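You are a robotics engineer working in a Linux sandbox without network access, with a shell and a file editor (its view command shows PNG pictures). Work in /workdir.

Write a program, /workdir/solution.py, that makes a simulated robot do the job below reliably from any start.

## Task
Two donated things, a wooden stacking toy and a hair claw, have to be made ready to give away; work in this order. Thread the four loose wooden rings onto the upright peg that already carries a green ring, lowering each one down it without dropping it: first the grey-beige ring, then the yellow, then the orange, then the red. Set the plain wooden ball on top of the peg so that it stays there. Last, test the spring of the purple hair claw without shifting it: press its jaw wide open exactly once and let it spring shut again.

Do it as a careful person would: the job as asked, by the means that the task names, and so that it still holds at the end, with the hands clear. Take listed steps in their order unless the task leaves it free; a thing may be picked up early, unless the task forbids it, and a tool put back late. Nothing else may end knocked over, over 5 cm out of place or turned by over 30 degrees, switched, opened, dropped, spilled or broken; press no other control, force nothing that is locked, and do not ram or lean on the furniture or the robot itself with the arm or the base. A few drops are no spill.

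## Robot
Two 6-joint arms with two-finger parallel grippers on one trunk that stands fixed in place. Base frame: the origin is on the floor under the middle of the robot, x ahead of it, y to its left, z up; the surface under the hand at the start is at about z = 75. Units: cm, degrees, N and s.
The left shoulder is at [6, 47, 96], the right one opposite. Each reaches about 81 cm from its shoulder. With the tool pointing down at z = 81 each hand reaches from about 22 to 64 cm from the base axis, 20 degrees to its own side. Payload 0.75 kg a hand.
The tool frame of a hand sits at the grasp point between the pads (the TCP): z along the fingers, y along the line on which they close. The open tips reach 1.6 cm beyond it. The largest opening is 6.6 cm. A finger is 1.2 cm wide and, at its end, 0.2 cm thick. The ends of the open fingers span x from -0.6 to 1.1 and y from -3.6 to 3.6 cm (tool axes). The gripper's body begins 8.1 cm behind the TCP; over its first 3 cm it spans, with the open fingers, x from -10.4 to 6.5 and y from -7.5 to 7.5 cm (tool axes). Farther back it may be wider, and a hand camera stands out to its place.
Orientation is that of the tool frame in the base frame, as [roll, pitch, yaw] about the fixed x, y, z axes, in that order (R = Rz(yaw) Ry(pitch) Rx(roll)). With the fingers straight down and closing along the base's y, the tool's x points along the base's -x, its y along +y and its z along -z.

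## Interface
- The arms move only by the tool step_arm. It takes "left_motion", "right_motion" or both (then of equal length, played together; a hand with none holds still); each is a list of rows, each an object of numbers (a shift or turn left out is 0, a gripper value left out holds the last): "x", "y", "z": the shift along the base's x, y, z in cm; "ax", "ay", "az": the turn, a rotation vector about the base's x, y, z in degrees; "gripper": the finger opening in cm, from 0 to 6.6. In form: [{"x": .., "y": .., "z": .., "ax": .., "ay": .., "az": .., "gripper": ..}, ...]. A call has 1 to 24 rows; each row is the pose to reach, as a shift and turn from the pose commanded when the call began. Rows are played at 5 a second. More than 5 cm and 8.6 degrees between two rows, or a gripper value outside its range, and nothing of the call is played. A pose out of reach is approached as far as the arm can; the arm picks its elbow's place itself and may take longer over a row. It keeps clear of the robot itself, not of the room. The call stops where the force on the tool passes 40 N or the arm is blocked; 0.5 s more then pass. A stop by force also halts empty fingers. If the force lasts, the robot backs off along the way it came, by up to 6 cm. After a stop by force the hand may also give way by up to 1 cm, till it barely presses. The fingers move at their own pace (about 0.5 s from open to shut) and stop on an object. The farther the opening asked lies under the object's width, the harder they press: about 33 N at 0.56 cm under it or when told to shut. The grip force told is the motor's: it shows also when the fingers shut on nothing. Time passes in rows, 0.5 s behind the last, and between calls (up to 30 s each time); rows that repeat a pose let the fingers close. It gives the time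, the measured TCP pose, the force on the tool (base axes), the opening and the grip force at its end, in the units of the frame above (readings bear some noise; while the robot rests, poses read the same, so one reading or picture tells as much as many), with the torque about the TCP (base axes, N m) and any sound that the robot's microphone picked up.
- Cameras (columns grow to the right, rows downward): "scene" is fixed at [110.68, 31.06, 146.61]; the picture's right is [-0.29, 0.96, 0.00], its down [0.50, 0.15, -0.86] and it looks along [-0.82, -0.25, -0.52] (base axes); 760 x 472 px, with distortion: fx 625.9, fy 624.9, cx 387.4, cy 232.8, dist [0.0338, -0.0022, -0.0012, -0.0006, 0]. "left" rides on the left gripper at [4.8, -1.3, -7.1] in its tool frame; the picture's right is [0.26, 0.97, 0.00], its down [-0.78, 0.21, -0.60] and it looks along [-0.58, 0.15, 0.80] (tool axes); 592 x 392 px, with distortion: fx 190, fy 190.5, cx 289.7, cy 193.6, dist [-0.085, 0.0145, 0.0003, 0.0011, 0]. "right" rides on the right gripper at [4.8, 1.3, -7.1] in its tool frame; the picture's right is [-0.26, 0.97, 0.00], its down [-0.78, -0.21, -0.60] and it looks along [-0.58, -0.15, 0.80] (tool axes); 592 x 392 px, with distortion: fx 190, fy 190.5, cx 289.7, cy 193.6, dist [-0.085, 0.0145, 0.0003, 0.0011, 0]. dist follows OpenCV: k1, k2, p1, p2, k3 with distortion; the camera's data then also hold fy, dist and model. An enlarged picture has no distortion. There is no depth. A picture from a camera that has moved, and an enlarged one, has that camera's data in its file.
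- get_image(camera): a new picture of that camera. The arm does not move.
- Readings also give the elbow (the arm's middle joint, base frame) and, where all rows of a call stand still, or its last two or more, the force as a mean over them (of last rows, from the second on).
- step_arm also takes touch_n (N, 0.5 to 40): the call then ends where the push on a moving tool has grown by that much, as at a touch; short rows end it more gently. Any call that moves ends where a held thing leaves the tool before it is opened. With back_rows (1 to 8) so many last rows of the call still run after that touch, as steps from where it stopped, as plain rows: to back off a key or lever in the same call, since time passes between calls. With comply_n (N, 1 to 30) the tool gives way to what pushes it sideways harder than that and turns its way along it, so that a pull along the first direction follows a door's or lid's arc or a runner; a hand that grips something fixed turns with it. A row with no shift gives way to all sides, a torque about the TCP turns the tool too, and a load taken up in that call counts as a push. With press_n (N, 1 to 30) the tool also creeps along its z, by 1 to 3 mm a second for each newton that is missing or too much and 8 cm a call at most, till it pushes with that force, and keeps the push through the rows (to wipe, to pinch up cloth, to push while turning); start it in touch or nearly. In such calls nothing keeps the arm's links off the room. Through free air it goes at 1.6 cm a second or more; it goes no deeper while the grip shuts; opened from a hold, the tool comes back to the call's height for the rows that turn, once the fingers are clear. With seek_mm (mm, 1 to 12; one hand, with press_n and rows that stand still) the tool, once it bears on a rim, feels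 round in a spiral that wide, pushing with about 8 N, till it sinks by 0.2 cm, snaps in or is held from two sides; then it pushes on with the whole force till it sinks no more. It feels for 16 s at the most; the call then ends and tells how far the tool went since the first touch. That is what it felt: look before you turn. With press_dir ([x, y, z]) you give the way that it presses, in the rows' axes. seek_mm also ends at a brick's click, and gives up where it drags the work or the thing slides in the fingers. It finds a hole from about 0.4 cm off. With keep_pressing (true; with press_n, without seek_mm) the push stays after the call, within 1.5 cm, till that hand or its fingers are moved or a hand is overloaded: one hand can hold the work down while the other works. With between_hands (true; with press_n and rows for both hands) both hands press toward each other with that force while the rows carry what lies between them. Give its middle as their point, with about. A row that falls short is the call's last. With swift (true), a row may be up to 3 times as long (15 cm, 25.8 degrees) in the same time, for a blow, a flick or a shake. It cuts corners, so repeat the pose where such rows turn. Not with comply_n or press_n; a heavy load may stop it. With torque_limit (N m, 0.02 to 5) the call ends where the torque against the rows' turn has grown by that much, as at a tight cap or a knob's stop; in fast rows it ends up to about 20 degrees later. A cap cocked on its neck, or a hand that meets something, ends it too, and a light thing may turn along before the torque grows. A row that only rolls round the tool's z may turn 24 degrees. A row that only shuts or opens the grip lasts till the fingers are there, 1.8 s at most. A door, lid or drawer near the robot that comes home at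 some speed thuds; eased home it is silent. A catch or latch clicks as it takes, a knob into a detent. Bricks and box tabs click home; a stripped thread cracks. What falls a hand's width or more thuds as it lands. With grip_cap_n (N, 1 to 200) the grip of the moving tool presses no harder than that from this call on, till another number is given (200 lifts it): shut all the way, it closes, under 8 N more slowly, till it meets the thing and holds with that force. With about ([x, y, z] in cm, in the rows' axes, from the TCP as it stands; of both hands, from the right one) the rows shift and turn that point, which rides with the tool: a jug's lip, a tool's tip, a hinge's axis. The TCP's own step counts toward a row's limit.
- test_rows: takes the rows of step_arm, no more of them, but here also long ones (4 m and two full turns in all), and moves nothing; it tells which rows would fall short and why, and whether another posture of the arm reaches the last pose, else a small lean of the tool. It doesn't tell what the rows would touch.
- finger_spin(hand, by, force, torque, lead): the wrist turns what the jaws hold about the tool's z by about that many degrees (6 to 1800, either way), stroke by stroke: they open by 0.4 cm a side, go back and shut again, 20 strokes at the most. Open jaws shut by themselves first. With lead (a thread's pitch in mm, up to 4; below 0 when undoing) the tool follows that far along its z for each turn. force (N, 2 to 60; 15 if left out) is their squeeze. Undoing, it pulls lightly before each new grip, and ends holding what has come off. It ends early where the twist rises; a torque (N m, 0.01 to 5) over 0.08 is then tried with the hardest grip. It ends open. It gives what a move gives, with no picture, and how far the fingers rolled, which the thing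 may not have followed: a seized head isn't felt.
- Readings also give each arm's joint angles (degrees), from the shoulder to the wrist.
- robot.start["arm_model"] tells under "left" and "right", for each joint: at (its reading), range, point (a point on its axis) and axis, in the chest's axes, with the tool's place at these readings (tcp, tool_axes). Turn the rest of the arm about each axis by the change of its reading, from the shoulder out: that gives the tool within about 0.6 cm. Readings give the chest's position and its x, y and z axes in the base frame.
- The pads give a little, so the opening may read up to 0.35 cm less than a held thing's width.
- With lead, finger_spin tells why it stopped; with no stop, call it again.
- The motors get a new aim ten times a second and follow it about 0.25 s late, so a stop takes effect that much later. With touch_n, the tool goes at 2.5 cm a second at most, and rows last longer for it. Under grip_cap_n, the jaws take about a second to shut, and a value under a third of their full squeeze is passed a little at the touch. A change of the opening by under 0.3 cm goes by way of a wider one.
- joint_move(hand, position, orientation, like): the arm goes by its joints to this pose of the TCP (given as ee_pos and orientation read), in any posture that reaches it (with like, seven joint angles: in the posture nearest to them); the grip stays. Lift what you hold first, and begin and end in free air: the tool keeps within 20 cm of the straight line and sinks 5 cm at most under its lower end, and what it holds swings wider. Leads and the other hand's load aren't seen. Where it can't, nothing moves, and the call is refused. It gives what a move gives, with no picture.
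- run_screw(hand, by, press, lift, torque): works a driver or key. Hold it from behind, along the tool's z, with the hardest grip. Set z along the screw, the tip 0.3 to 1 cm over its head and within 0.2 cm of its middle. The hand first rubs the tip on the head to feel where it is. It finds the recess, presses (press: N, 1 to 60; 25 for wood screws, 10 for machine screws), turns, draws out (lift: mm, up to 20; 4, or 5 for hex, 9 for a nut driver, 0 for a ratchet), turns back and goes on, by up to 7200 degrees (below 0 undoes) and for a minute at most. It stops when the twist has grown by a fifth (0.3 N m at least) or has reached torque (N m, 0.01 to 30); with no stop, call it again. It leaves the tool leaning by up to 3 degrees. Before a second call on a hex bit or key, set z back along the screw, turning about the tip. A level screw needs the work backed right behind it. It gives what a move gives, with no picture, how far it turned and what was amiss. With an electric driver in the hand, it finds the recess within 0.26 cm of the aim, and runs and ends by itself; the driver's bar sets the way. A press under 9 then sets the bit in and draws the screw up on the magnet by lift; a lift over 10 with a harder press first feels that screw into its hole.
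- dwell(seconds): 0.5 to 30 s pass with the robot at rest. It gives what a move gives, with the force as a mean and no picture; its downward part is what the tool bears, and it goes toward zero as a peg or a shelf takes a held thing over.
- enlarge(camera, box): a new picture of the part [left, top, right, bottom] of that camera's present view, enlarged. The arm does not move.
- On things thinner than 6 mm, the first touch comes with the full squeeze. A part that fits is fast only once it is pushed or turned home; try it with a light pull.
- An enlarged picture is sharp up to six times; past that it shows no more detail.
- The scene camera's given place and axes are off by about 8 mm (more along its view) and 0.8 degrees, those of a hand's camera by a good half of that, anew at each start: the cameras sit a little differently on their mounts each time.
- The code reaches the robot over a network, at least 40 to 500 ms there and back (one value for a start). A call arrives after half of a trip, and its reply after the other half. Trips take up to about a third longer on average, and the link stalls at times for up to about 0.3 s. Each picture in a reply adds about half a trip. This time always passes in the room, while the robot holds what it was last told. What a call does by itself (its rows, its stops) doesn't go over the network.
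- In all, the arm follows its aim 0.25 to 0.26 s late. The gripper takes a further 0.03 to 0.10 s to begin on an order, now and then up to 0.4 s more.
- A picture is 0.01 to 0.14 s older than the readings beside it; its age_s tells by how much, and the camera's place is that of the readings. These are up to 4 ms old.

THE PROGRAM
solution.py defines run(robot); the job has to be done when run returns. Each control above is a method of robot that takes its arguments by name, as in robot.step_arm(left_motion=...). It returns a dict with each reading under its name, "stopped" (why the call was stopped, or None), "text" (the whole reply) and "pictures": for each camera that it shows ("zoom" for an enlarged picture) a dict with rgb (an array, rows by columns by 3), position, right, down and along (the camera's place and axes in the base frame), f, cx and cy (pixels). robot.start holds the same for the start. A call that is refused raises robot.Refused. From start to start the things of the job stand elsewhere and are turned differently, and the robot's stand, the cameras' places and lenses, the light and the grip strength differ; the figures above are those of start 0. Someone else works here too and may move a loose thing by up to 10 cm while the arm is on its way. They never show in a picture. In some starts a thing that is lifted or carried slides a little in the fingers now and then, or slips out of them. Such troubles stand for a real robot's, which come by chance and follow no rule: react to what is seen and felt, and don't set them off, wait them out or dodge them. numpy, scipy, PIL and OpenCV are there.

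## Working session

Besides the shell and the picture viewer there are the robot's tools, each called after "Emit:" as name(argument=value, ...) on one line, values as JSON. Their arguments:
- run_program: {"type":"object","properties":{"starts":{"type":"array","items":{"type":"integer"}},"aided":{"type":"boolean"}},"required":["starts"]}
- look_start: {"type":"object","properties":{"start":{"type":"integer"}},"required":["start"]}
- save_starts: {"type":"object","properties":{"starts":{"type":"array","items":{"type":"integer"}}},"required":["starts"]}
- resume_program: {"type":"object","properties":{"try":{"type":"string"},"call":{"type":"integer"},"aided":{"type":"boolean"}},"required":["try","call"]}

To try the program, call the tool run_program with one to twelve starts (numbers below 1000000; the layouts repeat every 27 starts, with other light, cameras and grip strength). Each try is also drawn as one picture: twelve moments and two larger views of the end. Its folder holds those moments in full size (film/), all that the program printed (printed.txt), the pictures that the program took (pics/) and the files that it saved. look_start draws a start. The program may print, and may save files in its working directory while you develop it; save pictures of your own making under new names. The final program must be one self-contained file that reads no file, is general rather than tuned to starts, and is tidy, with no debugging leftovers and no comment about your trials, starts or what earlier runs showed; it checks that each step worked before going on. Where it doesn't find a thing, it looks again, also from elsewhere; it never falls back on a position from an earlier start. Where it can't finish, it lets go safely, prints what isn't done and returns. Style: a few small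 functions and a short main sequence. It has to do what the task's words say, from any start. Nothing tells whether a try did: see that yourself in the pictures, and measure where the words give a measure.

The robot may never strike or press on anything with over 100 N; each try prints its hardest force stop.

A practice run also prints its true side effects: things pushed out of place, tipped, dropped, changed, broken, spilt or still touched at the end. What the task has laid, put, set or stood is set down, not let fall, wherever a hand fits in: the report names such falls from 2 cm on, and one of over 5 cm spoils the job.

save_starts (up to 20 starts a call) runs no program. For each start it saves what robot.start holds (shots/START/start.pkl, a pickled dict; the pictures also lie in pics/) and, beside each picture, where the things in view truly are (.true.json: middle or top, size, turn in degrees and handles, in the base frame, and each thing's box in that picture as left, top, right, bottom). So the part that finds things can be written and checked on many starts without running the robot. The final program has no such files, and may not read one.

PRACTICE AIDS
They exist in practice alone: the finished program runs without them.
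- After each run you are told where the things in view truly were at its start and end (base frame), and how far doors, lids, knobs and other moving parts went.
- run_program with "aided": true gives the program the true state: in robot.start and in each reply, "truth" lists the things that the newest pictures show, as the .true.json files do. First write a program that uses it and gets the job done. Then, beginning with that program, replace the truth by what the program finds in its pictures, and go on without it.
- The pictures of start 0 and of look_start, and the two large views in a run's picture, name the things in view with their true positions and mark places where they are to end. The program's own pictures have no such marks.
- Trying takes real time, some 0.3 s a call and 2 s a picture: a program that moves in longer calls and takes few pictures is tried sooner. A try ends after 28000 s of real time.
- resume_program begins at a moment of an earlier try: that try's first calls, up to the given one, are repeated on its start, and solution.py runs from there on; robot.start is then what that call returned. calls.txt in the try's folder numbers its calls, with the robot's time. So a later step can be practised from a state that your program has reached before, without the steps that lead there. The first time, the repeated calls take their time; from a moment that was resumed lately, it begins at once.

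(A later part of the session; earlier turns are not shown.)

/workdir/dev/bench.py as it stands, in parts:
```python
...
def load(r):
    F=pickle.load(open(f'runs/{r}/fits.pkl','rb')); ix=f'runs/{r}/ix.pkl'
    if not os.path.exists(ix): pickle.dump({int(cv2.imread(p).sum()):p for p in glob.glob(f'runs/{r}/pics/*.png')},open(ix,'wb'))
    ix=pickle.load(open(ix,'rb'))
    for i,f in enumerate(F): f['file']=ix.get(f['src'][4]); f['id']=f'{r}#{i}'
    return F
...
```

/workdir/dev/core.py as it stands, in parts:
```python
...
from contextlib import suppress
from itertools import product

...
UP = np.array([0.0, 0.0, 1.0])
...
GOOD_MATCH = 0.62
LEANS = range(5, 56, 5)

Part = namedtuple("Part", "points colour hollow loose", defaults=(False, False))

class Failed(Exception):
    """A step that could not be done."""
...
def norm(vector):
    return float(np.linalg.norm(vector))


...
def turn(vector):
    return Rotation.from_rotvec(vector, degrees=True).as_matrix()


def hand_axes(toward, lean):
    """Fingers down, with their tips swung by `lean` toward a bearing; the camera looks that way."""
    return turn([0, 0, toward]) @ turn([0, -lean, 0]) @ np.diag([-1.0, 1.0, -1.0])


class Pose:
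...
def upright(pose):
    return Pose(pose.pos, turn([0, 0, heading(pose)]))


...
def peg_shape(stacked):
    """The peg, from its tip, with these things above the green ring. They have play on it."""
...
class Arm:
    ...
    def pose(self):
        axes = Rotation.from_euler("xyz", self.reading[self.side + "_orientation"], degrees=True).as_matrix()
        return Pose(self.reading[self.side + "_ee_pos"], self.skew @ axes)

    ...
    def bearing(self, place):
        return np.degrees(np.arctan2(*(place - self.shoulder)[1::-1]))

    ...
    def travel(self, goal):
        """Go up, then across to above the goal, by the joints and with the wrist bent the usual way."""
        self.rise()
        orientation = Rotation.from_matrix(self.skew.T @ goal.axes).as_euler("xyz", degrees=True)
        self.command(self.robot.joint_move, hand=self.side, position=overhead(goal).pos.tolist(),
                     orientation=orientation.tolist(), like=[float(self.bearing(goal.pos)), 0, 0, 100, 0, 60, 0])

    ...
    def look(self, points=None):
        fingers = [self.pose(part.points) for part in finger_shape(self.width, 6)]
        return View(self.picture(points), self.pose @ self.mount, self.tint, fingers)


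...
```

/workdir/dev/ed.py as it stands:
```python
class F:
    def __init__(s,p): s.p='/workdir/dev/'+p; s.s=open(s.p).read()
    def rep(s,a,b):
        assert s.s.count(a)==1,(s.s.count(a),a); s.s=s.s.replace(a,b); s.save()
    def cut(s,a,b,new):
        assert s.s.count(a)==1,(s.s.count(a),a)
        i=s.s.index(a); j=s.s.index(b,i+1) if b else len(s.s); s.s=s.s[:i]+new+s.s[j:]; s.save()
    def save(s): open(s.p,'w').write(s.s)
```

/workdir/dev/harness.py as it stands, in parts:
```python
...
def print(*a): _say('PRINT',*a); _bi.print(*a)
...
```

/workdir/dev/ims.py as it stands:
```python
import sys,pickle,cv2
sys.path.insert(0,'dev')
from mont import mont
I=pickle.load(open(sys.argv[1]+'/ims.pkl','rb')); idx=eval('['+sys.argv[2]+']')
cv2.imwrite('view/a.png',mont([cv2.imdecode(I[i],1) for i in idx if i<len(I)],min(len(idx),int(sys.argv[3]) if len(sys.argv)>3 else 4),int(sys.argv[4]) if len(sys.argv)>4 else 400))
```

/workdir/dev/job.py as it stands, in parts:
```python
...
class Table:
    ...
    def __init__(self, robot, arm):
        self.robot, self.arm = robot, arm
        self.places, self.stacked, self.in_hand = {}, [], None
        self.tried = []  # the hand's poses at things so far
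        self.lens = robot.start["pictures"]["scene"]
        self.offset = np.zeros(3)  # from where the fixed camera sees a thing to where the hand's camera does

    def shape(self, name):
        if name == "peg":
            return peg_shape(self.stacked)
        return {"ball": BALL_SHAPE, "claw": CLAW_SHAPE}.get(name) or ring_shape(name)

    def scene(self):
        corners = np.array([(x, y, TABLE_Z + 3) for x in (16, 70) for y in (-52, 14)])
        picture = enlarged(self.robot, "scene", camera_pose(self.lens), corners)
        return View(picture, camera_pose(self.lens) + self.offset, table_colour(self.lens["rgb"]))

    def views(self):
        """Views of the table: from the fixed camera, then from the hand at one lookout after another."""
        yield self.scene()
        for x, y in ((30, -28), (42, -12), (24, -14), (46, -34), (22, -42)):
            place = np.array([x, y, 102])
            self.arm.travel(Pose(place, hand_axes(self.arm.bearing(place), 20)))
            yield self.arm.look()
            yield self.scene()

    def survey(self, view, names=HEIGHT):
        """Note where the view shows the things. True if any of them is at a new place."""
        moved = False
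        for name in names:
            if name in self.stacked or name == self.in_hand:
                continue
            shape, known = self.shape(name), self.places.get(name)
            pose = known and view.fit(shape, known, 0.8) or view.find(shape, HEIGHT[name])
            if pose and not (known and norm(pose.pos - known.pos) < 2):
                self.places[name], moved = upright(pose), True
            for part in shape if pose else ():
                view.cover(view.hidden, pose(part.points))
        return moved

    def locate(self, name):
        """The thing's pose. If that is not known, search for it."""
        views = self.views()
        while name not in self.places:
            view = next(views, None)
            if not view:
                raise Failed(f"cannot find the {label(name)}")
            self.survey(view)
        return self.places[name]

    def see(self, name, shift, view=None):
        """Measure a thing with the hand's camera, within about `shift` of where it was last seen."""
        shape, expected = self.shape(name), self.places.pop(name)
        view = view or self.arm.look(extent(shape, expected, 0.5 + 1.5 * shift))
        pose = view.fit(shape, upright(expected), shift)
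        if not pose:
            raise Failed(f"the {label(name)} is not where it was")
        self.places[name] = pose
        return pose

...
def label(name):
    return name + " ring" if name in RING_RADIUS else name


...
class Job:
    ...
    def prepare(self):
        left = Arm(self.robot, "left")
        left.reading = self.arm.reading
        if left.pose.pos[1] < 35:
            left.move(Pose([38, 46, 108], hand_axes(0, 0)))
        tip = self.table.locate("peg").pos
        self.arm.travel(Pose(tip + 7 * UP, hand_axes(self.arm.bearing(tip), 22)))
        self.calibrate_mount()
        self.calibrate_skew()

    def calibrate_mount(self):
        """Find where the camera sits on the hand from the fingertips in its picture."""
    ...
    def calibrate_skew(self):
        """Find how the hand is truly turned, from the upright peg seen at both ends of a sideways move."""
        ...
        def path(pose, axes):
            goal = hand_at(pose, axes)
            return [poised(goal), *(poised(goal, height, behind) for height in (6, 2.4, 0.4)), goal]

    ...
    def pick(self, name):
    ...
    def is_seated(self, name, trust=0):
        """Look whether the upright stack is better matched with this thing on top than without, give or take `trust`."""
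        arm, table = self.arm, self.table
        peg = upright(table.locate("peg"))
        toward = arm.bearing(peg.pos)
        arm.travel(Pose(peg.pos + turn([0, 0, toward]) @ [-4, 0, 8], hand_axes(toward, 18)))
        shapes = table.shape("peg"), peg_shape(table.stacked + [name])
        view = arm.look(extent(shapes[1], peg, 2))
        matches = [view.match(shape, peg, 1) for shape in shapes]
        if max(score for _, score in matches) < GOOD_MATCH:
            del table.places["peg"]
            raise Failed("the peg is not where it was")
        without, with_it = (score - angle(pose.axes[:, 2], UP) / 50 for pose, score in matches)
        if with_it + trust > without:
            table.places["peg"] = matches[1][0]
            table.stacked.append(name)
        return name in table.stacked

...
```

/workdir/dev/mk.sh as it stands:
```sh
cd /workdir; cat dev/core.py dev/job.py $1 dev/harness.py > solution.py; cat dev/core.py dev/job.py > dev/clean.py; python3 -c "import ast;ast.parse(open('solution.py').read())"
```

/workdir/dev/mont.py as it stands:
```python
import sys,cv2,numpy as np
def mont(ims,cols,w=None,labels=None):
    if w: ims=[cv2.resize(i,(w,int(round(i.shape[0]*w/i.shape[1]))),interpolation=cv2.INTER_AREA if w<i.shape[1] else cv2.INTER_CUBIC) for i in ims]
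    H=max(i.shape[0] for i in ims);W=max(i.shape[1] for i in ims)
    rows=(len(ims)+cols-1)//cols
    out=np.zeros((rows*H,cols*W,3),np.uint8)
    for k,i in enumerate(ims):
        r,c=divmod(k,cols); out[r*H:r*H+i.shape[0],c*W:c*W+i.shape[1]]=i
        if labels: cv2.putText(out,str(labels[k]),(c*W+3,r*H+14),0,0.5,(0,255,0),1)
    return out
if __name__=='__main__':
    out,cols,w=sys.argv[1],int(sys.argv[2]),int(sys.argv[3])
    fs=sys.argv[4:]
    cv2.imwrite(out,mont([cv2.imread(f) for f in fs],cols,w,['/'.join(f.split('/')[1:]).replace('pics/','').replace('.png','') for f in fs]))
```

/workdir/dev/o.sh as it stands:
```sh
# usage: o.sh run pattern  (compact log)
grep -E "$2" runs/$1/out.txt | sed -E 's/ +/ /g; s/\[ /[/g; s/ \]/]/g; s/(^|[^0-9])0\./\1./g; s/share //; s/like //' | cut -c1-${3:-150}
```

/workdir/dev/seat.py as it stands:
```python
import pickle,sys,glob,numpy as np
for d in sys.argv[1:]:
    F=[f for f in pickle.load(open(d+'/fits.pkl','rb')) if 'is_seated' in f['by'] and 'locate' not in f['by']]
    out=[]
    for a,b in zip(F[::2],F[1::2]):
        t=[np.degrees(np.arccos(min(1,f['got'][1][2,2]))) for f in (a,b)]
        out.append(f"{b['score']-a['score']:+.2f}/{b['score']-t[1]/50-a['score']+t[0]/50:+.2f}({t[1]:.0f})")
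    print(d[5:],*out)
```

Emit:
run_program(starts=[24,6,7,8,9,10,12,16], aided=true)

```text
start 24: the program ran to its end; ended at 362 s after 214 calls; force stops 0; side effects: none; picture: runs/021_start24/film.png
truly, at the start (base frame, cm): stacking ring middle [50.4, -16.3, 75.9], turned -131.0 degrees; stacking peg middle [36.5, -25.0, 81.3], turned -64.0 degrees; stacking ring middle [41.4, -14.4, 75.9], turned 89.0 degrees; stacking ring middle [38.4, -39.2, 75.9], turned -74.0 degrees; stacking ring middle [25.3, -31.7, 75.9], turned -30.0 degrees; wooden ball middle [59.4, 0.9, 77.2], turned -79.0 degrees; hair claw jaw middle [35.8, 0.0, 76.7], turned to -0.0 degrees (shut 0.0, open 60.0); gift box lid middle [54.9, 27.0, 83.9], turned -88.0 degrees; stacking ring middle [36.5, -25.0, 77.7], turned -64.0 degrees; packing card middle [47.0, 59.0, 75.0], turned -90.0 degrees; ink pad middle [59.0, 55.0, 75.8], turned -90.0 degrees; gift box middle [54.9, 27.0, 79.8], turned -88.0 degrees; rubber stamp middle [57.0, 65.0, 78.9], turned -90.0 degrees
truly, at the end (base frame, cm): stacking ring middle [36.4, -24.9, 79.6], turned -101.0 degrees; stacking peg middle [36.4, -25.0, 81.3], turned -63.0 degrees; stacking ring middle [36.4, -25.0, 81.4], turned 93.0 degrees; stacking ring middle [36.3, -25.0, 83.3], turned -148.0 degrees; stacking ring middle [36.3, -25.1, 85.1], turned -121.0 degrees; wooden ball middle [36.4, -25.0, 88.3], turned -104.0 degrees; hair claw jaw middle [35.8, 0.1, 76.7], turned to -0.0 degrees (shut 0.0, open 60.0); hair claw middle [33.4, 0.1, 77.2], turned -91.0 degrees; stacking ring middle [36.4, -25.0, 77.7], turned -63.0 degrees; gift box lid middle [54.9, 27.0, 83.9], turned -88.0 degrees; gift box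 middle [54.9, 27.0, 79.8], turned -88.0 degrees; packing card middle [47.0, 59.0, 75.0], turned -90.0 degrees; ink pad middle [59.0, 55.0, 75.8], turned -90.0 degrees; rubber stamp middle [57.0, 65.0, 78.9], turned -90.0 degrees; song book middle [56.1, -33.0, 75.6], turned -102.0 degrees
truly, parts that move: hair claw jaw turns from 0 (shut) to 60 (open) degrees: -0 at the start, -0 to 60 on the way, -0 at the end; front wheels turns from 0 (shut) to 360 (open) degrees: -0 at the start, -0 to -0 on the way, -0 at the end
Trying again: the orange ring is not where it was.

start 6: the program ran to its end; ended at 365 s after 204 calls; force stops 0; side effects: none; picture: runs/021_start6/film.png
truly, at the start (base frame, cm): stacking ring middle [60.0, -14.6, 75.9], turned 13.0 degrees; stacking peg middle [38.0, -22.2, 81.3], turned 126.0 degrees; stacking ring middle [42.0, -13.0, 75.9], turned -90.0 degrees; stacking ring middle [36.3, -32.0, 75.9], turned 4.0 degrees; stacking ring middle [26.9, -22.1, 75.9], turned -111.0 degrees; wooden ball middle [44.6, 1.8, 77.2], turned -128.0 degrees; hair claw jaw middle [35.8, 0.0, 76.7], turned to -0.0 degrees (shut 0.0, open 60.0); hair claw middle [33.4, 0.0, 77.2], turned -90.0 degrees; stacking ring middle [38.0, -22.2, 77.7], turned 126.0 degrees; song book middle [56.1, -33.0, 75.6], turned -102.0 degrees; nail polish bottle cap middle [53.1, -56.7, 79.5], turned -90.0 degrees; nail polish bottle cap middle [57.3, -55.5, 79.5], turned -90.0 degrees; nail polish bottle cap middle [52.5, -59.7, 79.5], turned -90.0 degrees; nail polish bottle cap middle [55.8, -58.2, 79.5], turned -90.0 degrees; nail polish bottle middle [53.1, -56.7, 78.6], turned -90.0 degrees; nail polish bottle cap middle [50.1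, -61.8, 79.5], turned -90.0 degrees
truly, at the end (base frame, cm): stacking ring middle [37.9, -22.2, 79.6], turned 20.0 degrees; stacking peg middle [38.1, -22.2, 81.3], turned 125.0 degrees; stacking ring middle [37.9, -22.3, 81.4], turned 25.0 degrees; stacking ring middle [37.9, -22.3, 83.3], turned -68.0 degrees; stacking ring middle [38.0, -22.4, 85.1], turned -32.0 degrees; wooden ball middle [37.9, -22.3, 88.3], turned -141.0 degrees; hair claw jaw middle [36.0, 0.1, 76.7], turned to -0.0 degrees (shut 0.0, open 60.0); hair claw middle [33.5, 0.1, 77.2], turned -90.0 degrees; stacking ring middle [38.1, -22.2, 77.7], turned 125.0 degrees; gift box lid middle [54.9, 27.0, 83.9], turned -88.0 degrees; packing card middle [47.0, 59.0, 75.0], turned -90.0 degrees; gift box middle [54.9, 27.0, 79.8], turned -88.0 degrees; ink pad middle [59.0, 55.0, 75.8], turned -90.0 degrees; rubber stamp middle [57.0, 65.0, 78.9], turned -90.0 degrees; song book middle [56.1, -33.0, 75.6], turned -102.0 degrees
truly, parts that move: hair claw jaw turns from 0 (shut) to 60 (open) degrees: -0 at the start, -0 to 60 on the way, -0 at the end; rear wheels turns from 0 (shut) to 360 (open) degrees: -0 at the start, -0 to -0 on the way, -0 at the end; front wheels turns from 0 (shut) to 360 (open) degrees: -0 at the start, -0 to -0 on the way, -0 at the end

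start 7: the program ran to its end; ended at 334 s after 192 calls; force stops 0; side effects: none; picture: runs/021_start7/film.png
truly, at the start (base frame, cm): stacking ring middle [50.8, -15.9, 75.9], turned 6.0 degrees; stacking peg middle [36.4, -23.7, 81.3], turned -145.0 degrees; stacking ring middle [38.5, -10.5, 75.9], turned -88.0 degrees; stacking ring middle [34.6, -34.4, 75.9], turned -120.0 degrees; stacking ring middle [23.8, -20.4, 75.9], turned 154.0 degrees; wooden ball middle [38.5, -2.6, 77.2], turned -60.0 degrees; hair claw jaw middle [30.8, 0.0, 76.7], turned to -0.0 degrees (shut 0.0, open 60.0); stacking ring middle [36.4, -23.7, 77.7], turned -145.0 degrees; gift box lid middle [49.9, 27.0, 83.9], turned -88.0 degrees; packing card middle [42.0, 59.0, 75.0], turned -90.0 degrees; ink pad middle [54.0, 55.0, 75.8], turned -90.0 degrees; song book middle [51.1, -33.0, 75.6], turned -102.0 degrees; rubber stamp middle [52.0, 65.0, 78.9], turned -90.0 degrees; gift box middle [49.9, 27.0, 79.8], turned -88.0 degrees; nail polish bottle cap middle [48.1, -56.7, 79.5], turned -90.0 degrees; nail polish bottle cap middle [52.3, -55.5, 79.5], turned -90.0 degrees
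truly, at the end (base frame, cm): stacking ring middle [36.4, -23.5, 79.6], turned 32.0 degrees; stacking peg middle [36.4, -23.7, 81.3], turned -145.0 degrees; stacking ring middle [36.4, -23.6, 81.4], turned -108.0 degrees; stacking ring middle [36.4, -23.6, 83.3], turned -178.0 degrees; stacking ring middle [36.4, -23.7, 85.1], turned 44.0 degrees; wooden ball middle [36.6, -23.7, 88.3], turned -41.0 degrees; hair claw jaw middle [30.9, 0.1, 76.7], turned to -0.0 degrees (shut 0.0, open 60.0); hair claw middle [28.5, 0.1, 77.2], turned -90.0 degrees; stacking ring middle [36.4, -23.6, 77.7], turned -145.0 degrees; gift box lid middle [49.9, 27.0, 83.9], turned -88.0 degrees; packing card middle [42.0, 59.0, 75.0], turned -90.0 degrees; ink pad middle [54.0, 55.0, 75.8], turned -90.0 degrees; rubber stamp middle [52.0, 65.0, 78.9], turned -90.0 degrees; gift box middle [49.9, 27.0, 79.8], turned -88.0 degrees; kitchen scale tare button middle [63.4, 51.5, 76.9], slid to -0.0 (shut 0.0, open 0.2); song book middle [51.1, -33.0, 75.6], turned -102.0 degrees
truly, parts that move: hair claw jaw turns from 0 (shut) to 60 (open) degrees: -0 at the start, -0 to 60 on the way, -0 at the end; kitchen scale tare button slides from 0 (shut) to 2 (open) mm: -0 at the start, -0 to -0 on the way, -0 at the end; rear wheels turns from 0 (shut) to 360 (open) degrees: -0 at the start, -0 to -0 on the way, -0 at the end; front wheels turns from 0 (shut) to 360 (open) degrees: -0 at the start, -0 to -0 on the way, -0 at the end

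start 8: the program ran to its end; ended at 424 s after 272 calls; force stops 0; side effects: none; picture: runs/021_start8/film.png
truly, at the start (base frame, cm): stacking ring middle [49.9, -15.9, 75.9], turned -171.0 degrees; stacking peg middle [34.4, -24.5, 81.3], turned 165.0 degrees; stacking ring middle [39.6, -10.9, 75.9], turned -29.0 degrees; stacking ring middle [37.1, -33.4, 75.9], turned -178.0 degrees; stacking ring middle [25.1, -20.8, 75.9], turned 15.0 degrees; wooden ball middle [47.9, 3.8, 77.2], turned 20.0 degrees; hair claw jaw middle [30.8, 0.0, 76.7], turned to -0.0 degrees (shut 0.0, open 60.0); nail polish bottle cap middle [48.1, -56.7, 79.5], turned -90.0 degrees; gift box lid middle [49.9, 27.0, 83.9], turned -88.0 degrees; nail polish bottle cap middle [52.3, -55.5, 79.5], turned -90.0 degrees; nail polish bottle cap middle [47.5, -59.7, 79.5], turned -90.0 degrees; nail polish bottle cap middle [50.8, -58.2, 79.5], turned -90.0 degrees; nail polish bottle cap middle [45.1, -61.8, 79.5], turned -90.0 degrees; nail polish bottle cap middle [42.7, -63.9, 79.5], turned -90.0 degrees; nail polish bottle middle [48.1, -56.7, 78.6], turned -90.0 degrees; packing card middle [42.0, 59.0, 75.0], turned -90.0 degrees
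truly, at the end (base frame, cm): stacking ring middle [34.2, -24.5, 79.6], turned -140.0 degrees; stacking peg middle [34.4, -24.5, 81.3], turned 165.0 degrees; stacking ring middle [34.2, -24.6, 81.4], turned 3.0 degrees; stacking ring middle [34.2, -24.5, 83.3], turned 127.0 degrees; stacking ring middle [34.2, -24.5, 85.1], turned -71.0 degrees; wooden ball middle [34.2, -24.5, 88.3], turned 7.0 degrees; hair claw jaw middle [30.8, 0.4, 76.7], turned to -0.0 degrees (shut 0.0, open 60.0); hair claw middle [28.4, 0.3, 77.2], turned -86.0 degrees; stacking ring middle [34.3, -24.5, 77.7], turned 165.0 degrees; gift box lid middle [49.9, 27.0, 83.9], turned -88.0 degrees; gift box middle [49.9, 27.0, 79.8], turned -88.0 degrees; packing card middle [42.0, 59.0, 75.0], turned -90.0 degrees; ink pad middle [54.0, 55.0, 75.8], turned -90.0 degrees; rubber stamp middle [52.0, 65.0, 78.9], turned -90.0 degrees; kitchen scale tare button middle [63.4, 51.5, 76.9], slid to -0.0 (shut 0.0, open 0.2); song book middle [51.1, -33.0, 75.6], turned -102.0 degrees
truly, parts that move: hair claw jaw turns from 0 (shut) to 60 (open) degrees: -0 at the start, -0 to 60 on the way, -0 at the end; kitchen scale tare button slides from 0 (shut) to 2 (open) mm: -0 at the start, -0 to -0 on the way, -0 at the end; rear wheels turns from 0 (shut) to 360 (open) degrees: -0 at the start, -0 to -0 on the way, -0 at the end

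start 9: the program ran to its end; ended at 457 s after 229 calls; force stops 0; side effects: none; picture: runs/021_start9/film.png
truly, at the start (base frame, cm): stacking ring middle [60.2, -18.1, 75.9], turned -148.0 degrees; stacking peg middle [39.0, -24.8, 81.3], turned -40.0 degrees; stacking ring middle [42.0, -13.0, 75.9], turned -90.0 degrees; stacking ring middle [37.1, -36.3, 75.9], turned 164.0 degrees; stacking ring middle [28.7, -26.9, 75.9], turned 171.0 degrees; wooden ball middle [54.6, -5.3, 77.2], turned 89.0 degrees; hair claw jaw middle [35.8, 0.0, 76.7], turned to -0.0 degrees (shut 0.0, open 60.0); gift box lid middle [54.9, 27.0, 83.9], turned -88.0 degrees; packing card middle [47.0, 59.0, 75.0], turned -90.0 degrees; ink pad middle [59.0, 55.0, 75.8], turned -90.0 degrees; gift box middle [54.9, 27.0, 79.8], turned -88.0 degrees; rubber stamp middle [57.0, 65.0, 78.9], turned -90.0 degrees; stacking ring middle [39.0, -24.8, 77.7], turned -40.0 degrees; kitchen scale tare button middle [68.4, 51.5, 76.9], slid to -0.0 (shut 0.0, open 0.2)
truly, at the end (base frame, cm): stacking ring middle [39.2, -24.5, 79.6], turned -167.0 degrees; stacking peg middle [39.2, -24.6, 81.3], turned -39.0 degrees; stacking ring middle [39.2, -24.6, 81.4], turned -19.0 degrees; stacking ring middle [39.1, -24.6, 83.3], turned 99.0 degrees; stacking ring middle [39.1, -24.5, 85.1], turned -116.0 degrees; wooden ball middle [39.2, -24.5, 88.3], turned 82.0 degrees; hair claw jaw middle [36.0, 0.1, 76.7], turned to -0.0 degrees (shut 0.0, open 60.0); hair claw middle [33.6, 0.1, 77.2], turned -90.0 degrees; stacking ring middle [39.2, -24.5, 77.7], turned -39.0 degrees; gift box lid middle [54.9, 27.0, 83.9], turned -88.0 degrees; packing card middle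 [47.0, 59.0, 75.0], turned -90.0 degrees; ink pad middle [59.0, 55.0, 75.8], turned -90.0 degrees; rubber stamp middle [57.0, 65.0, 78.9], turned -90.0 degrees; gift box middle [54.9, 27.0, 79.8], turned -88.0 degrees; kitchen scale tare button middle [68.4, 51.5, 76.9], slid to -0.0 (shut 0.0, open 0.2); song book middle [56.1, -33.0, 75.6], turned -102.0 degrees
truly, parts that move: hair claw jaw turns from 0 (shut) to 60 (open) degrees: -0 at the start, -0 to 60 on the way, -0 at the end; kitchen scale tare button slides from 0 (shut) to 2 (open) mm: -0 at the start, -0 to -0 on the way, -0 at the end; rear wheels turns from 0 (shut) to 360 (open) degrees: -0 at the start, -0 to -0 on the way, -0 at the end; front wheels turns from 0 (shut) to 360 (open) degrees: -0 at the start, -0 to -0 on the way, -0 at the end
Trying again: the grey-beige ring is not where it was.

start 10: the program ran to its end; ended at 42 s after 30 calls; force stops 0; side effects: none; picture: runs/021_start10/film.png
truly, at the start (base frame, cm): stacking ring middle [53.7, -22.8, 75.9], turned 74.0 degrees; stacking peg middle [34.0, -28.0, 81.3], turned -90.0 degrees; stacking ring middle [37.5, -18.7, 75.9], turned 33.0 degrees; stacking ring middle [32.9, -36.9, 75.9], turned 100.0 degrees; stacking ring middle [24.1, -30.7, 75.9], turned 105.0 degrees; wooden ball middle [56.4, -7.6, 77.2], turned 89.0 degrees; hair claw jaw middle [30.8, -5.0, 76.7], turned to -0.0 degrees (shut 0.0, open 60.0); packing card middle [42.0, 54.0, 75.0], turned -90.0 degrees; ink pad middle [54.0, 50.0, 75.8], turned -90.0 degrees; stacking ring middle [34.0, -28.0, 77.7], turned -90.0 degrees; rubber stamp middle [52.0, 60.0, 78.9], turned -90.0 degrees; gift box lid middle [49.9,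 22.0, 83.9], turned -88.0 degrees; nail polish bottle cap middle [48.1, -61.7, 79.5], turned -90.0 degrees; nail polish bottle cap middle [47.5, -64.7, 79.5], turned -90.0 degrees; nail polish bottle cap middle [45.1, -66.8, 79.5], turned -90.0 degrees; nail polish bottle cap middle [52.3, -60.5, 79.5], turned -90.0 degrees
truly, at the end (base frame, cm): stacking ring middle [53.7, -22.8, 75.9], turned 74.0 degrees; stacking peg middle [34.0, -28.0, 81.3], turned -90.0 degrees; stacking ring middle [37.5, -18.7, 75.9], turned 33.0 degrees; stacking ring middle [32.9, -36.9, 75.9], turned 100.0 degrees; wooden ball middle [56.4, -7.6, 77.2], turned 89.0 degrees; hair claw jaw middle [30.8, -5.0, 76.7], turned to -0.0 degrees (shut 0.0, open 60.0); stacking ring middle [34.0, -28.0, 77.7], turned -90.0 degrees; song book middle [51.1, -38.0, 75.6], turned -102.0 degrees; packing card middle [42.0, 54.0, 75.0], turned -90.0 degrees; hair claw middle [28.4, -5.0, 77.2], turned -90.0 degrees; ink pad middle [54.0, 50.0, 75.8], turned -90.0 degrees; nail polish bottle cap middle [48.1, -61.7, 79.5], turned -90.0 degrees; xylophone mallet middle [60.1, -49.1, 76.1], turned 5.0 degrees; rubber stamp middle [52.0, 60.0, 78.9], turned -90.0 degrees; gift box lid middle [49.9, 22.0, 83.9], turned -88.0 degrees; nail polish bottle middle [48.1, -61.7, 78.6], turned -90.0 degrees
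truly, parts that move: hair claw jaw turns from 0 (shut) to 60 (open) degrees: -0 at the start, -0 to -0 on the way, -0 at the end; kitchen scale tare button slides from 0 (shut) to 2 (open) mm: -0 at the start, -0 to -0 on the way, -0 at the end
Trying again: the peg is not where it was.
Trying again: the peg is not where it was.
Trying again: the peg is not where it was.
Trying again: the peg is not where it was.
Trying again: the peg is not where it was.
Not done: putting the grey-beige ring on the peg, putting the yellow ring on the peg, putting the orange ring on the peg, putting the red ring on the peg, putting the ball on the peg, testing the claw (the peg is not where it was).

start 12: the program ran to its end; ended at 406 s after 230 calls; force stops 0; side effects: none; picture: runs/021_start12/film.png
truly, at the start (base frame, cm): stacking ring middle [62.2, -16.6, 75.9], turned -170.0 degrees; stacking peg middle [42.7, -22.8, 81.3], turned 72.0 degrees; stacking ring middle [47.4, -11.9, 75.9], turned -98.0 degrees; stacking ring middle [37.0, -32.9, 75.9], turned 17.0 degrees; stacking ring middle [30.6, -22.3, 75.9], turned -55.0 degrees; wooden ball middle [50.5, 3.8, 77.2], turned 2.0 degrees; hair claw jaw middle [40.8, 0.0, 76.7], turned to -0.0 degrees (shut 0.0, open 60.0); hair claw middle [38.4, 0.0, 77.2], turned -90.0 degrees; stacking ring middle [42.7, -22.8, 77.7], turned 72.0 degrees
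truly, at the end (base frame, cm): stacking ring middle [42.6, -22.9, 79.6], turned 154.0 degrees; stacking peg middle [42.7, -22.8, 81.3], turned 72.0 degrees; stacking ring middle [42.5, -22.8, 81.4], turned -106.0 degrees; stacking ring middle [42.6, -22.8, 83.3], turned 109.0 degrees; stacking ring middle [42.5, -22.9, 85.1], turned 13.0 degrees; wooden ball middle [42.6, -22.8, 88.3], turned -24.0 degrees; hair claw jaw middle [40.8, 0.0, 76.7], turned to -0.0 degrees (shut 0.0, open 60.0); hair claw middle [38.3, 0.0, 77.2], turned -90.0 degrees; stacking ring middle [42.7, -22.8, 77.7], turned 72.0 degrees; gift box lid middle [59.9, 27.0, 83.9], turned -88.0 degrees; gift box middle [59.9, 27.0, 79.8], turned -88.0 degrees; packing card middle [52.0, 59.0, 75.0], turned -90.0 degrees; ink pad middle [64.0, 55.0, 75.8], turned -90.0 degrees; rubber stamp middle [62.0, 65.0, 78.9], turned -90.0 degrees; song book middle [61.1, -33.0, 75.6], turned -102.0 degrees
truly, parts that move: hair claw jaw turns from 0 (shut) to 60 (open) degrees: -0 at the start, -0 to 60 on the way, -0 at the end; rear wheels turns from 0 (shut) to 360 (open) degrees: -0 at the start, -0 to -0 on the way, -0 at the end; front wheels turns from 0 (shut) to 360 (open) degrees: -0 at the start, -0 to -0 on the way, -0 at the end
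Trying again: the orange ring is not where it was.

start 16: the program ran to its end; ended at 377 s after 222 calls; force stops 0; side effects: none; picture: runs/021_start16/film.png
truly, at the start (base frame, cm): stacking ring middle [55.6, -16.0, 75.9], turned 154.0 degrees; stacking peg middle [44.6, -24.6, 81.3], turned -98.0 degrees; stacking ring middle [47.0, -13.0, 75.9], turned -90.0 degrees; stacking ring middle [44.4, -32.9, 75.9], turned -84.0 degrees; stacking ring middle [34.7, -28.0, 75.9], turned 8.0 degrees; wooden ball middle [62.3, -4.9, 77.2], turned 147.0 degrees; hair claw jaw middle [40.8, 0.0, 76.7], turned to -0.0 degrees (shut 0.0, open 60.0); hair claw middle [38.4, 0.0, 77.2], turned -90.0 degrees; stacking ring middle [44.6, -24.6, 77.7], turned -98.0 degrees; nail polish bottle cap middle [58.1, -56.7, 79.5], turned -90.0 degrees
truly, at the end (base frame, cm): stacking ring middle [44.1, -24.7, 79.6], turned 180.0 degrees; stacking peg middle [44.3, -24.7, 81.3], turned -98.0 degrees; stacking ring middle [44.1, -24.7, 81.4], turned -138.0 degrees; stacking ring middle [44.1, -24.7, 83.3], turned -136.0 degrees; stacking ring middle [44.2, -24.8, 85.1], turned 68.0 degrees; wooden ball middle [44.1, -24.7, 88.3], turned 130.0 degrees; hair claw jaw middle [40.8, 0.1, 76.7], turned to -0.0 degrees (shut 0.0, open 60.0); hair claw middle [38.3, 0.1, 77.2], turned -89.0 degrees; stacking ring middle [44.3, -24.7, 77.7], turned -98.0 degrees; gift box lid middle [59.9, 27.0, 83.9], turned -88.0 degrees; gift box middle [59.9, 27.0, 79.8], turned -88.0 degrees; packing card middle [52.0, 59.0, 75.0], turned -90.0 degrees; ink pad middle [64.0, 55.0, 75.8], turned -90.0 degrees; rubber stamp middle [62.0, 65.0, 78.9], turned -90.0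 degrees; song book middle [61.1, -33.0, 75.6], turned -102.0 degrees
truly, parts that move: hair claw jaw turns from 0 (shut) to 60 (open) degrees: -0 at the start, -0 to 60 on the way, -0 at the end; rear wheels turns from 0 (shut) to 360 (open) degrees: -0 at the start, -0 to -0 on the way, -0 at the end; front wheels turns from 0 (shut) to 360 (open) degrees: -0 at the start, -0 to -0 on the way, -0 at the end
Trying again: the yellow ring is not where it was.
```

```bash
cd /workdir && sh dev/o.sh 021_start10 '.' 130 | sed 's/true.*//;s/F .*//' | head -24; python3 dev/ims.py runs/021_start10 "0,7,8,9" 4 420
```

```text
 1 0s > survey
 1 0s fit#0 peg .85 .82 ok d [-.55 -.03 -.07] [.3 -1.5 -.] err [3.05 1.17 -.07] 
 1 0s fit#1 grey-beige .83 .99 ok d [.25 -. -.4] [.5 -1.1 .] err [2.95 1.2 -.37] 
 1 0s fit#2 yellow 1.00 1.00 ok d [-.24 .11 -.51] [-.2 -2.7 .] err [3.06 1.21 -.48] 
 1 0s fit#3 orange .96 .99 ok d [-.3 .03 -.43] [.9 -3.2 .] err [3.2 1.33 -.41] 
 1 0s fit#4 red .98 1.00 ok d [-.11 .23 -.38] [.2 -2.7 .] err [3.39 1.33 -.36] 
 1 0s fit#5 ball 1.00 1.00 ok d [.14 .02 -.47] [. . .] err [2.94 1.22 -.47] 
 1 0s fit#6 claw .87 .98 ok d [.02 .07 -.3] [1.6 -2.1 -.6] err [3.22 1.07 -.3] 
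 1 0s < survey True at [30.26 -44.67 108.86] lean 0 w 6.61
 2 5s > calibrate_mount
 3 5s < calibrate_mount None at [36.97 -26.96 96.5] lean 22 w 6.61
 3 5s > calibrate_skew
 4 7s mv [2.71 -4.2 .02] miss [-.09 .02 -.76] 
 5 7s fit#7 peg .26 .41 NO d [-3.44 -1.1 .28] [1. -.9 .] err [-.39 .07 .21] 
 5 7s PRINT Trying again: the peg is not where it was.
 6 7s > survey
 6 7s fit#8 peg .73 .80 ok d [-.1 -.05 -.12] [.5 .9 .] err [3.5 1.15 -.12] 
 6 7s fit#9 grey-beige .79 .99 ok d [-.12 .02 -.42] [.6 -.7 -.] err [2.84 1.22 -.79] 
 6 7s fit#10 yellow 1.00 1.00 ok d [-.32 .06 -.75] [-. -2.1 .] err [2.74 1.27 -1.23] 
 6 7s fit#11 orange .91 .80 ok d [-.39 -.11 -.68] [.3 -1.1 .] err [2.82 1.22 -1.09] 
 6 7s fit#12 red .47 .08 NO d [-.08 .07 .17] [.4 -.2 .] err [3.31 1.4 -.18] 
 6 7s fit#13 ball 1.00 .99 ok d [-.17 .13 -.66] [-. . .] err [2.77 1.35 -1.13] 
 6 7s fit#14 claw .83 .98 ok d [-.16 .11 -.37] [1.3 -1.9 .4] err [3.05 1.18 -.67] 
 6 7s < survey True at [39.59 -31.14 95.76] lean 21 w 6.61
```

View /workdir/view/a.png

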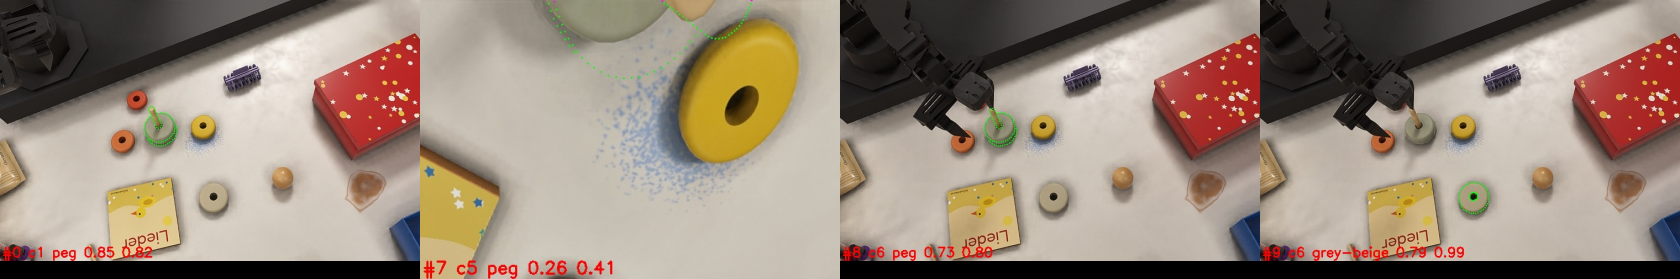

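```bash
cd /workdir && python3 - <<'E'
import sys; sys.path.insert(0,'dev')
from ed import F
c=F('core.py')
c.rep('from itertools import product','from itertools import cycle, islice, product')
c.rep('LEANS = range(5, 56, 5)\n','LEANS = range(5, 56, 5)\nLOOKOUTS = [(28, -29, 103), (42, -12, 102), (26, -16, 102), (46, -34, 102), (28, -44, 102)]\n')
j=F('job.py')
j.cut('    def views(self','    def survey(self','''    def look_around(self):
        """Views of the table without end: by turns from the fixed camera and from the hand at the next lookout."""
        for place in cycle(np.array(LOOKOUTS)):
            yield self.scene()
            with suppress(Failed):
                self.arm.travel(Pose(place, hand_axes(self.arm.bearing(place), 12)))
            yield self.arm.look()

''')
j.rep('''to where the hand's camera does
''','''to where the hand's camera does
        self.views = self.look_around()
''')
j.cut('    def locate(self','    def see(self','''    def locate(self, name):
        """The thing's pose. If that is not known, search for it."""
        for _ in range(2 * len(LOOKOUTS)):
            if name not in self.places:
                self.survey(next(self.views))
        if name not in self.places:
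            raise Failed(f"cannot find the {label(name)}")
        return self.places[name]

''')
j.rep('''        tip = self.table.locate("peg").pos
        self.arm.travel(Pose(tip + 7 * UP, hand_axes(self.arm.bearing(tip), 22)))
        self.calibrate_mount()
        self.calibrate_skew()
''','''        self.face_peg(4, 14, 12)
        self.calibrate_mount()
        self.table.see("peg", 3)
        self.face_peg(1, 8, 20)
        self.calibrate_skew()

    def face_peg(self, behind, above, lean):
        tip = self.table.locate("peg").pos
        toward = self.arm.bearing(tip)
        self.arm.travel(Pose(tip + turn([0, 0, toward]) @ [-behind, 0, above], hand_axes(toward, lean)))
''')
j.rep('''        peg = upright(table.locate("peg"))
        toward = arm.bearing(peg.pos)
        arm.travel(Pose(peg.pos + turn([0, 0, toward]) @ [-4, 0, 8], hand_axes(toward, 18)))
        shapes = table.shape("peg"), peg_shape(table.stacked + [name])
''','''        self.face_peg(4, 8, 18)
        peg, shapes = upright(table.places["peg"]), (table.shape("peg"), peg_shape(table.stacked + [name]))
''')
c=F('core.py'); c.rep('cycle, islice, product','cycle, product')
E
sh dev/mk.sh; python3 dev/seat.py runs/021*; cat > dev/sum.py <<'E'
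import pickle,sys,re,numpy as np
np.set_printoptions(precision=1,suppress=True)
for d in sys.argv[1:]:
    F=pickle.load(open(d+'/fits.pkl','rb')); T=open(d+'/out.txt').read(); out=[]; last={}
    for f in F:
        if f['true'] is None or 'look_past_load' in f['by']: continue
        n=f['name']
        if n in last and np.linalg.norm(f['true']-last[n])>1 and f['true'][2]<79 : out.append(f"MOVED {n} {last[n][:2]}->{f['true'][:2]}")
        last[n]=f['true']
    for i,f in enumerate(F):
        if 'look_past_load' in f['by']:
            e=np.linalg.norm(f['got'][0]-f['expected'][0]); a=np.degrees(np.arccos(min(1,f['got'][1][:,2]@f['expected'][1][:,2])))
            if e>.3 or a>4 or f['score']<.7: out.append(f"held#{i} {f['name']} {e:.2f} {a:.0f} s{f['score']:.2f}")
    low=[(round(f['score'],2),f['name'],i) for i,f in enumerate(F) if 'see' in f['by'] and f['ok']]
    print(d[5:],'leans',*re.findall(r'< pick.*lean (\d+)',T),'low',*(min(low) if low else ()),*out,*set(re.findall(r"heard: \w+|short by",T)))
E
python3 dev/sum.py runs/013* runs/015* runs/021*
```

```text
021_start10
021_start12 +0.01/+0.10(0) +0.18/+0.17(0) +0.14/+0.12(1) +0.11/+0.12(1) +0.15/+0.16(1)
021_start16 +0.24/+0.32(0) +0.16/+0.14(1) +0.18/+0.19(1) +0.11/+0.13(1) +0.15/+0.16(1)
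021_start24 +0.05/+0.14(0) +0.18/+0.17(1) +0.15/+0.15(0) +0.08/+0.07(1) +0.16/+0.16(1)
021_start6 +0.04/+0.12(1) +0.17/+0.16(1) +0.14/+0.13(1) +0.10/+0.12(1) +0.15/+0.16(1)
021_start7 +0.12/+0.25(0) +0.18/+0.18(0) +0.16/+0.16(0) +0.12/+0.12(0) +0.16/+0.16(0)
021_start8 +0.03/+0.05(0) +0.18/+0.17(1) +0.13/+0.12(1) +0.11/+0.12(1) +0.16/+0.17(1)
021_start9 +0.07/+0.18(0) +0.17/+0.17(0) +0.16/+0.16(0) +0.12/+0.12(0) +0.16/+0.16(1)
013_start1 leans 25 20 20 low 0.89 peg 55 short by
013_start13 leans 25 15 20 20 low 0.86 peg 92 short by
013_start17 leans 30 20 20 20 25 low 0.84 peg 137 MOVED orange [ 43.1 -32.2]->[ 36.4 -31.4] heard: thud
013_start4 leans 20 15 20 20 25 low 0.8 peg 154 heard: thud
015_start1 leans 25 21 20 5 29 low 0.81 peg 106 heard: thud short by
015_start13 leans 24 20 21 21 50 low 0.88 peg 143 heard: thud short by
015_start23 leans 20 20 20 20 24 low 0.83 peg 159 heard: thud short by
015_start24 leans 20 15 20 20 56 low 0.79 claw 199 MOVED grey-beige [ 50.4 -16.3]->[ 54.9 -19.7] heard: thud short by
021_start10 leans low
021_start12 leans 25 14 20 20 30 low 0.88 peg 142 MOVED orange [ 37.  -32.9]->[ 29.7 -32.8] heard: thud
021_start16 leans 20 15 25 25 34 low 0.84 peg 140 MOVED yellow [ 47. -13.]->[ 42.  -11.8] heard: thud
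021_start24 leans 19 15 25 31 39 low 0.83 peg 142 MOVED orange [ 38.4 -39.2]->[ 33.1 -31.7] held#119 red 0.33 2 s0.98 heard: thud short by
021_start6 leans 25 20 20 20 24 low 0.82 peg 130 held#58 yellow 0.03 5 s1.00 held#107 red 0.04 6 s1.00 heard: thud short by
021_start7 leans 20 15 20 20 20 low 0.82 peg 129 heard: thud short by
021_start8 leans 20 20 20 5 30 low 0.72 peg 106 heard: thud short by
021_start9 leans 39 20 20 20 24 low 0.87 peg 152 MOVED grey-beige [ 60.2 -18.1]->[ 69.7 -16.1] heard: thud
```

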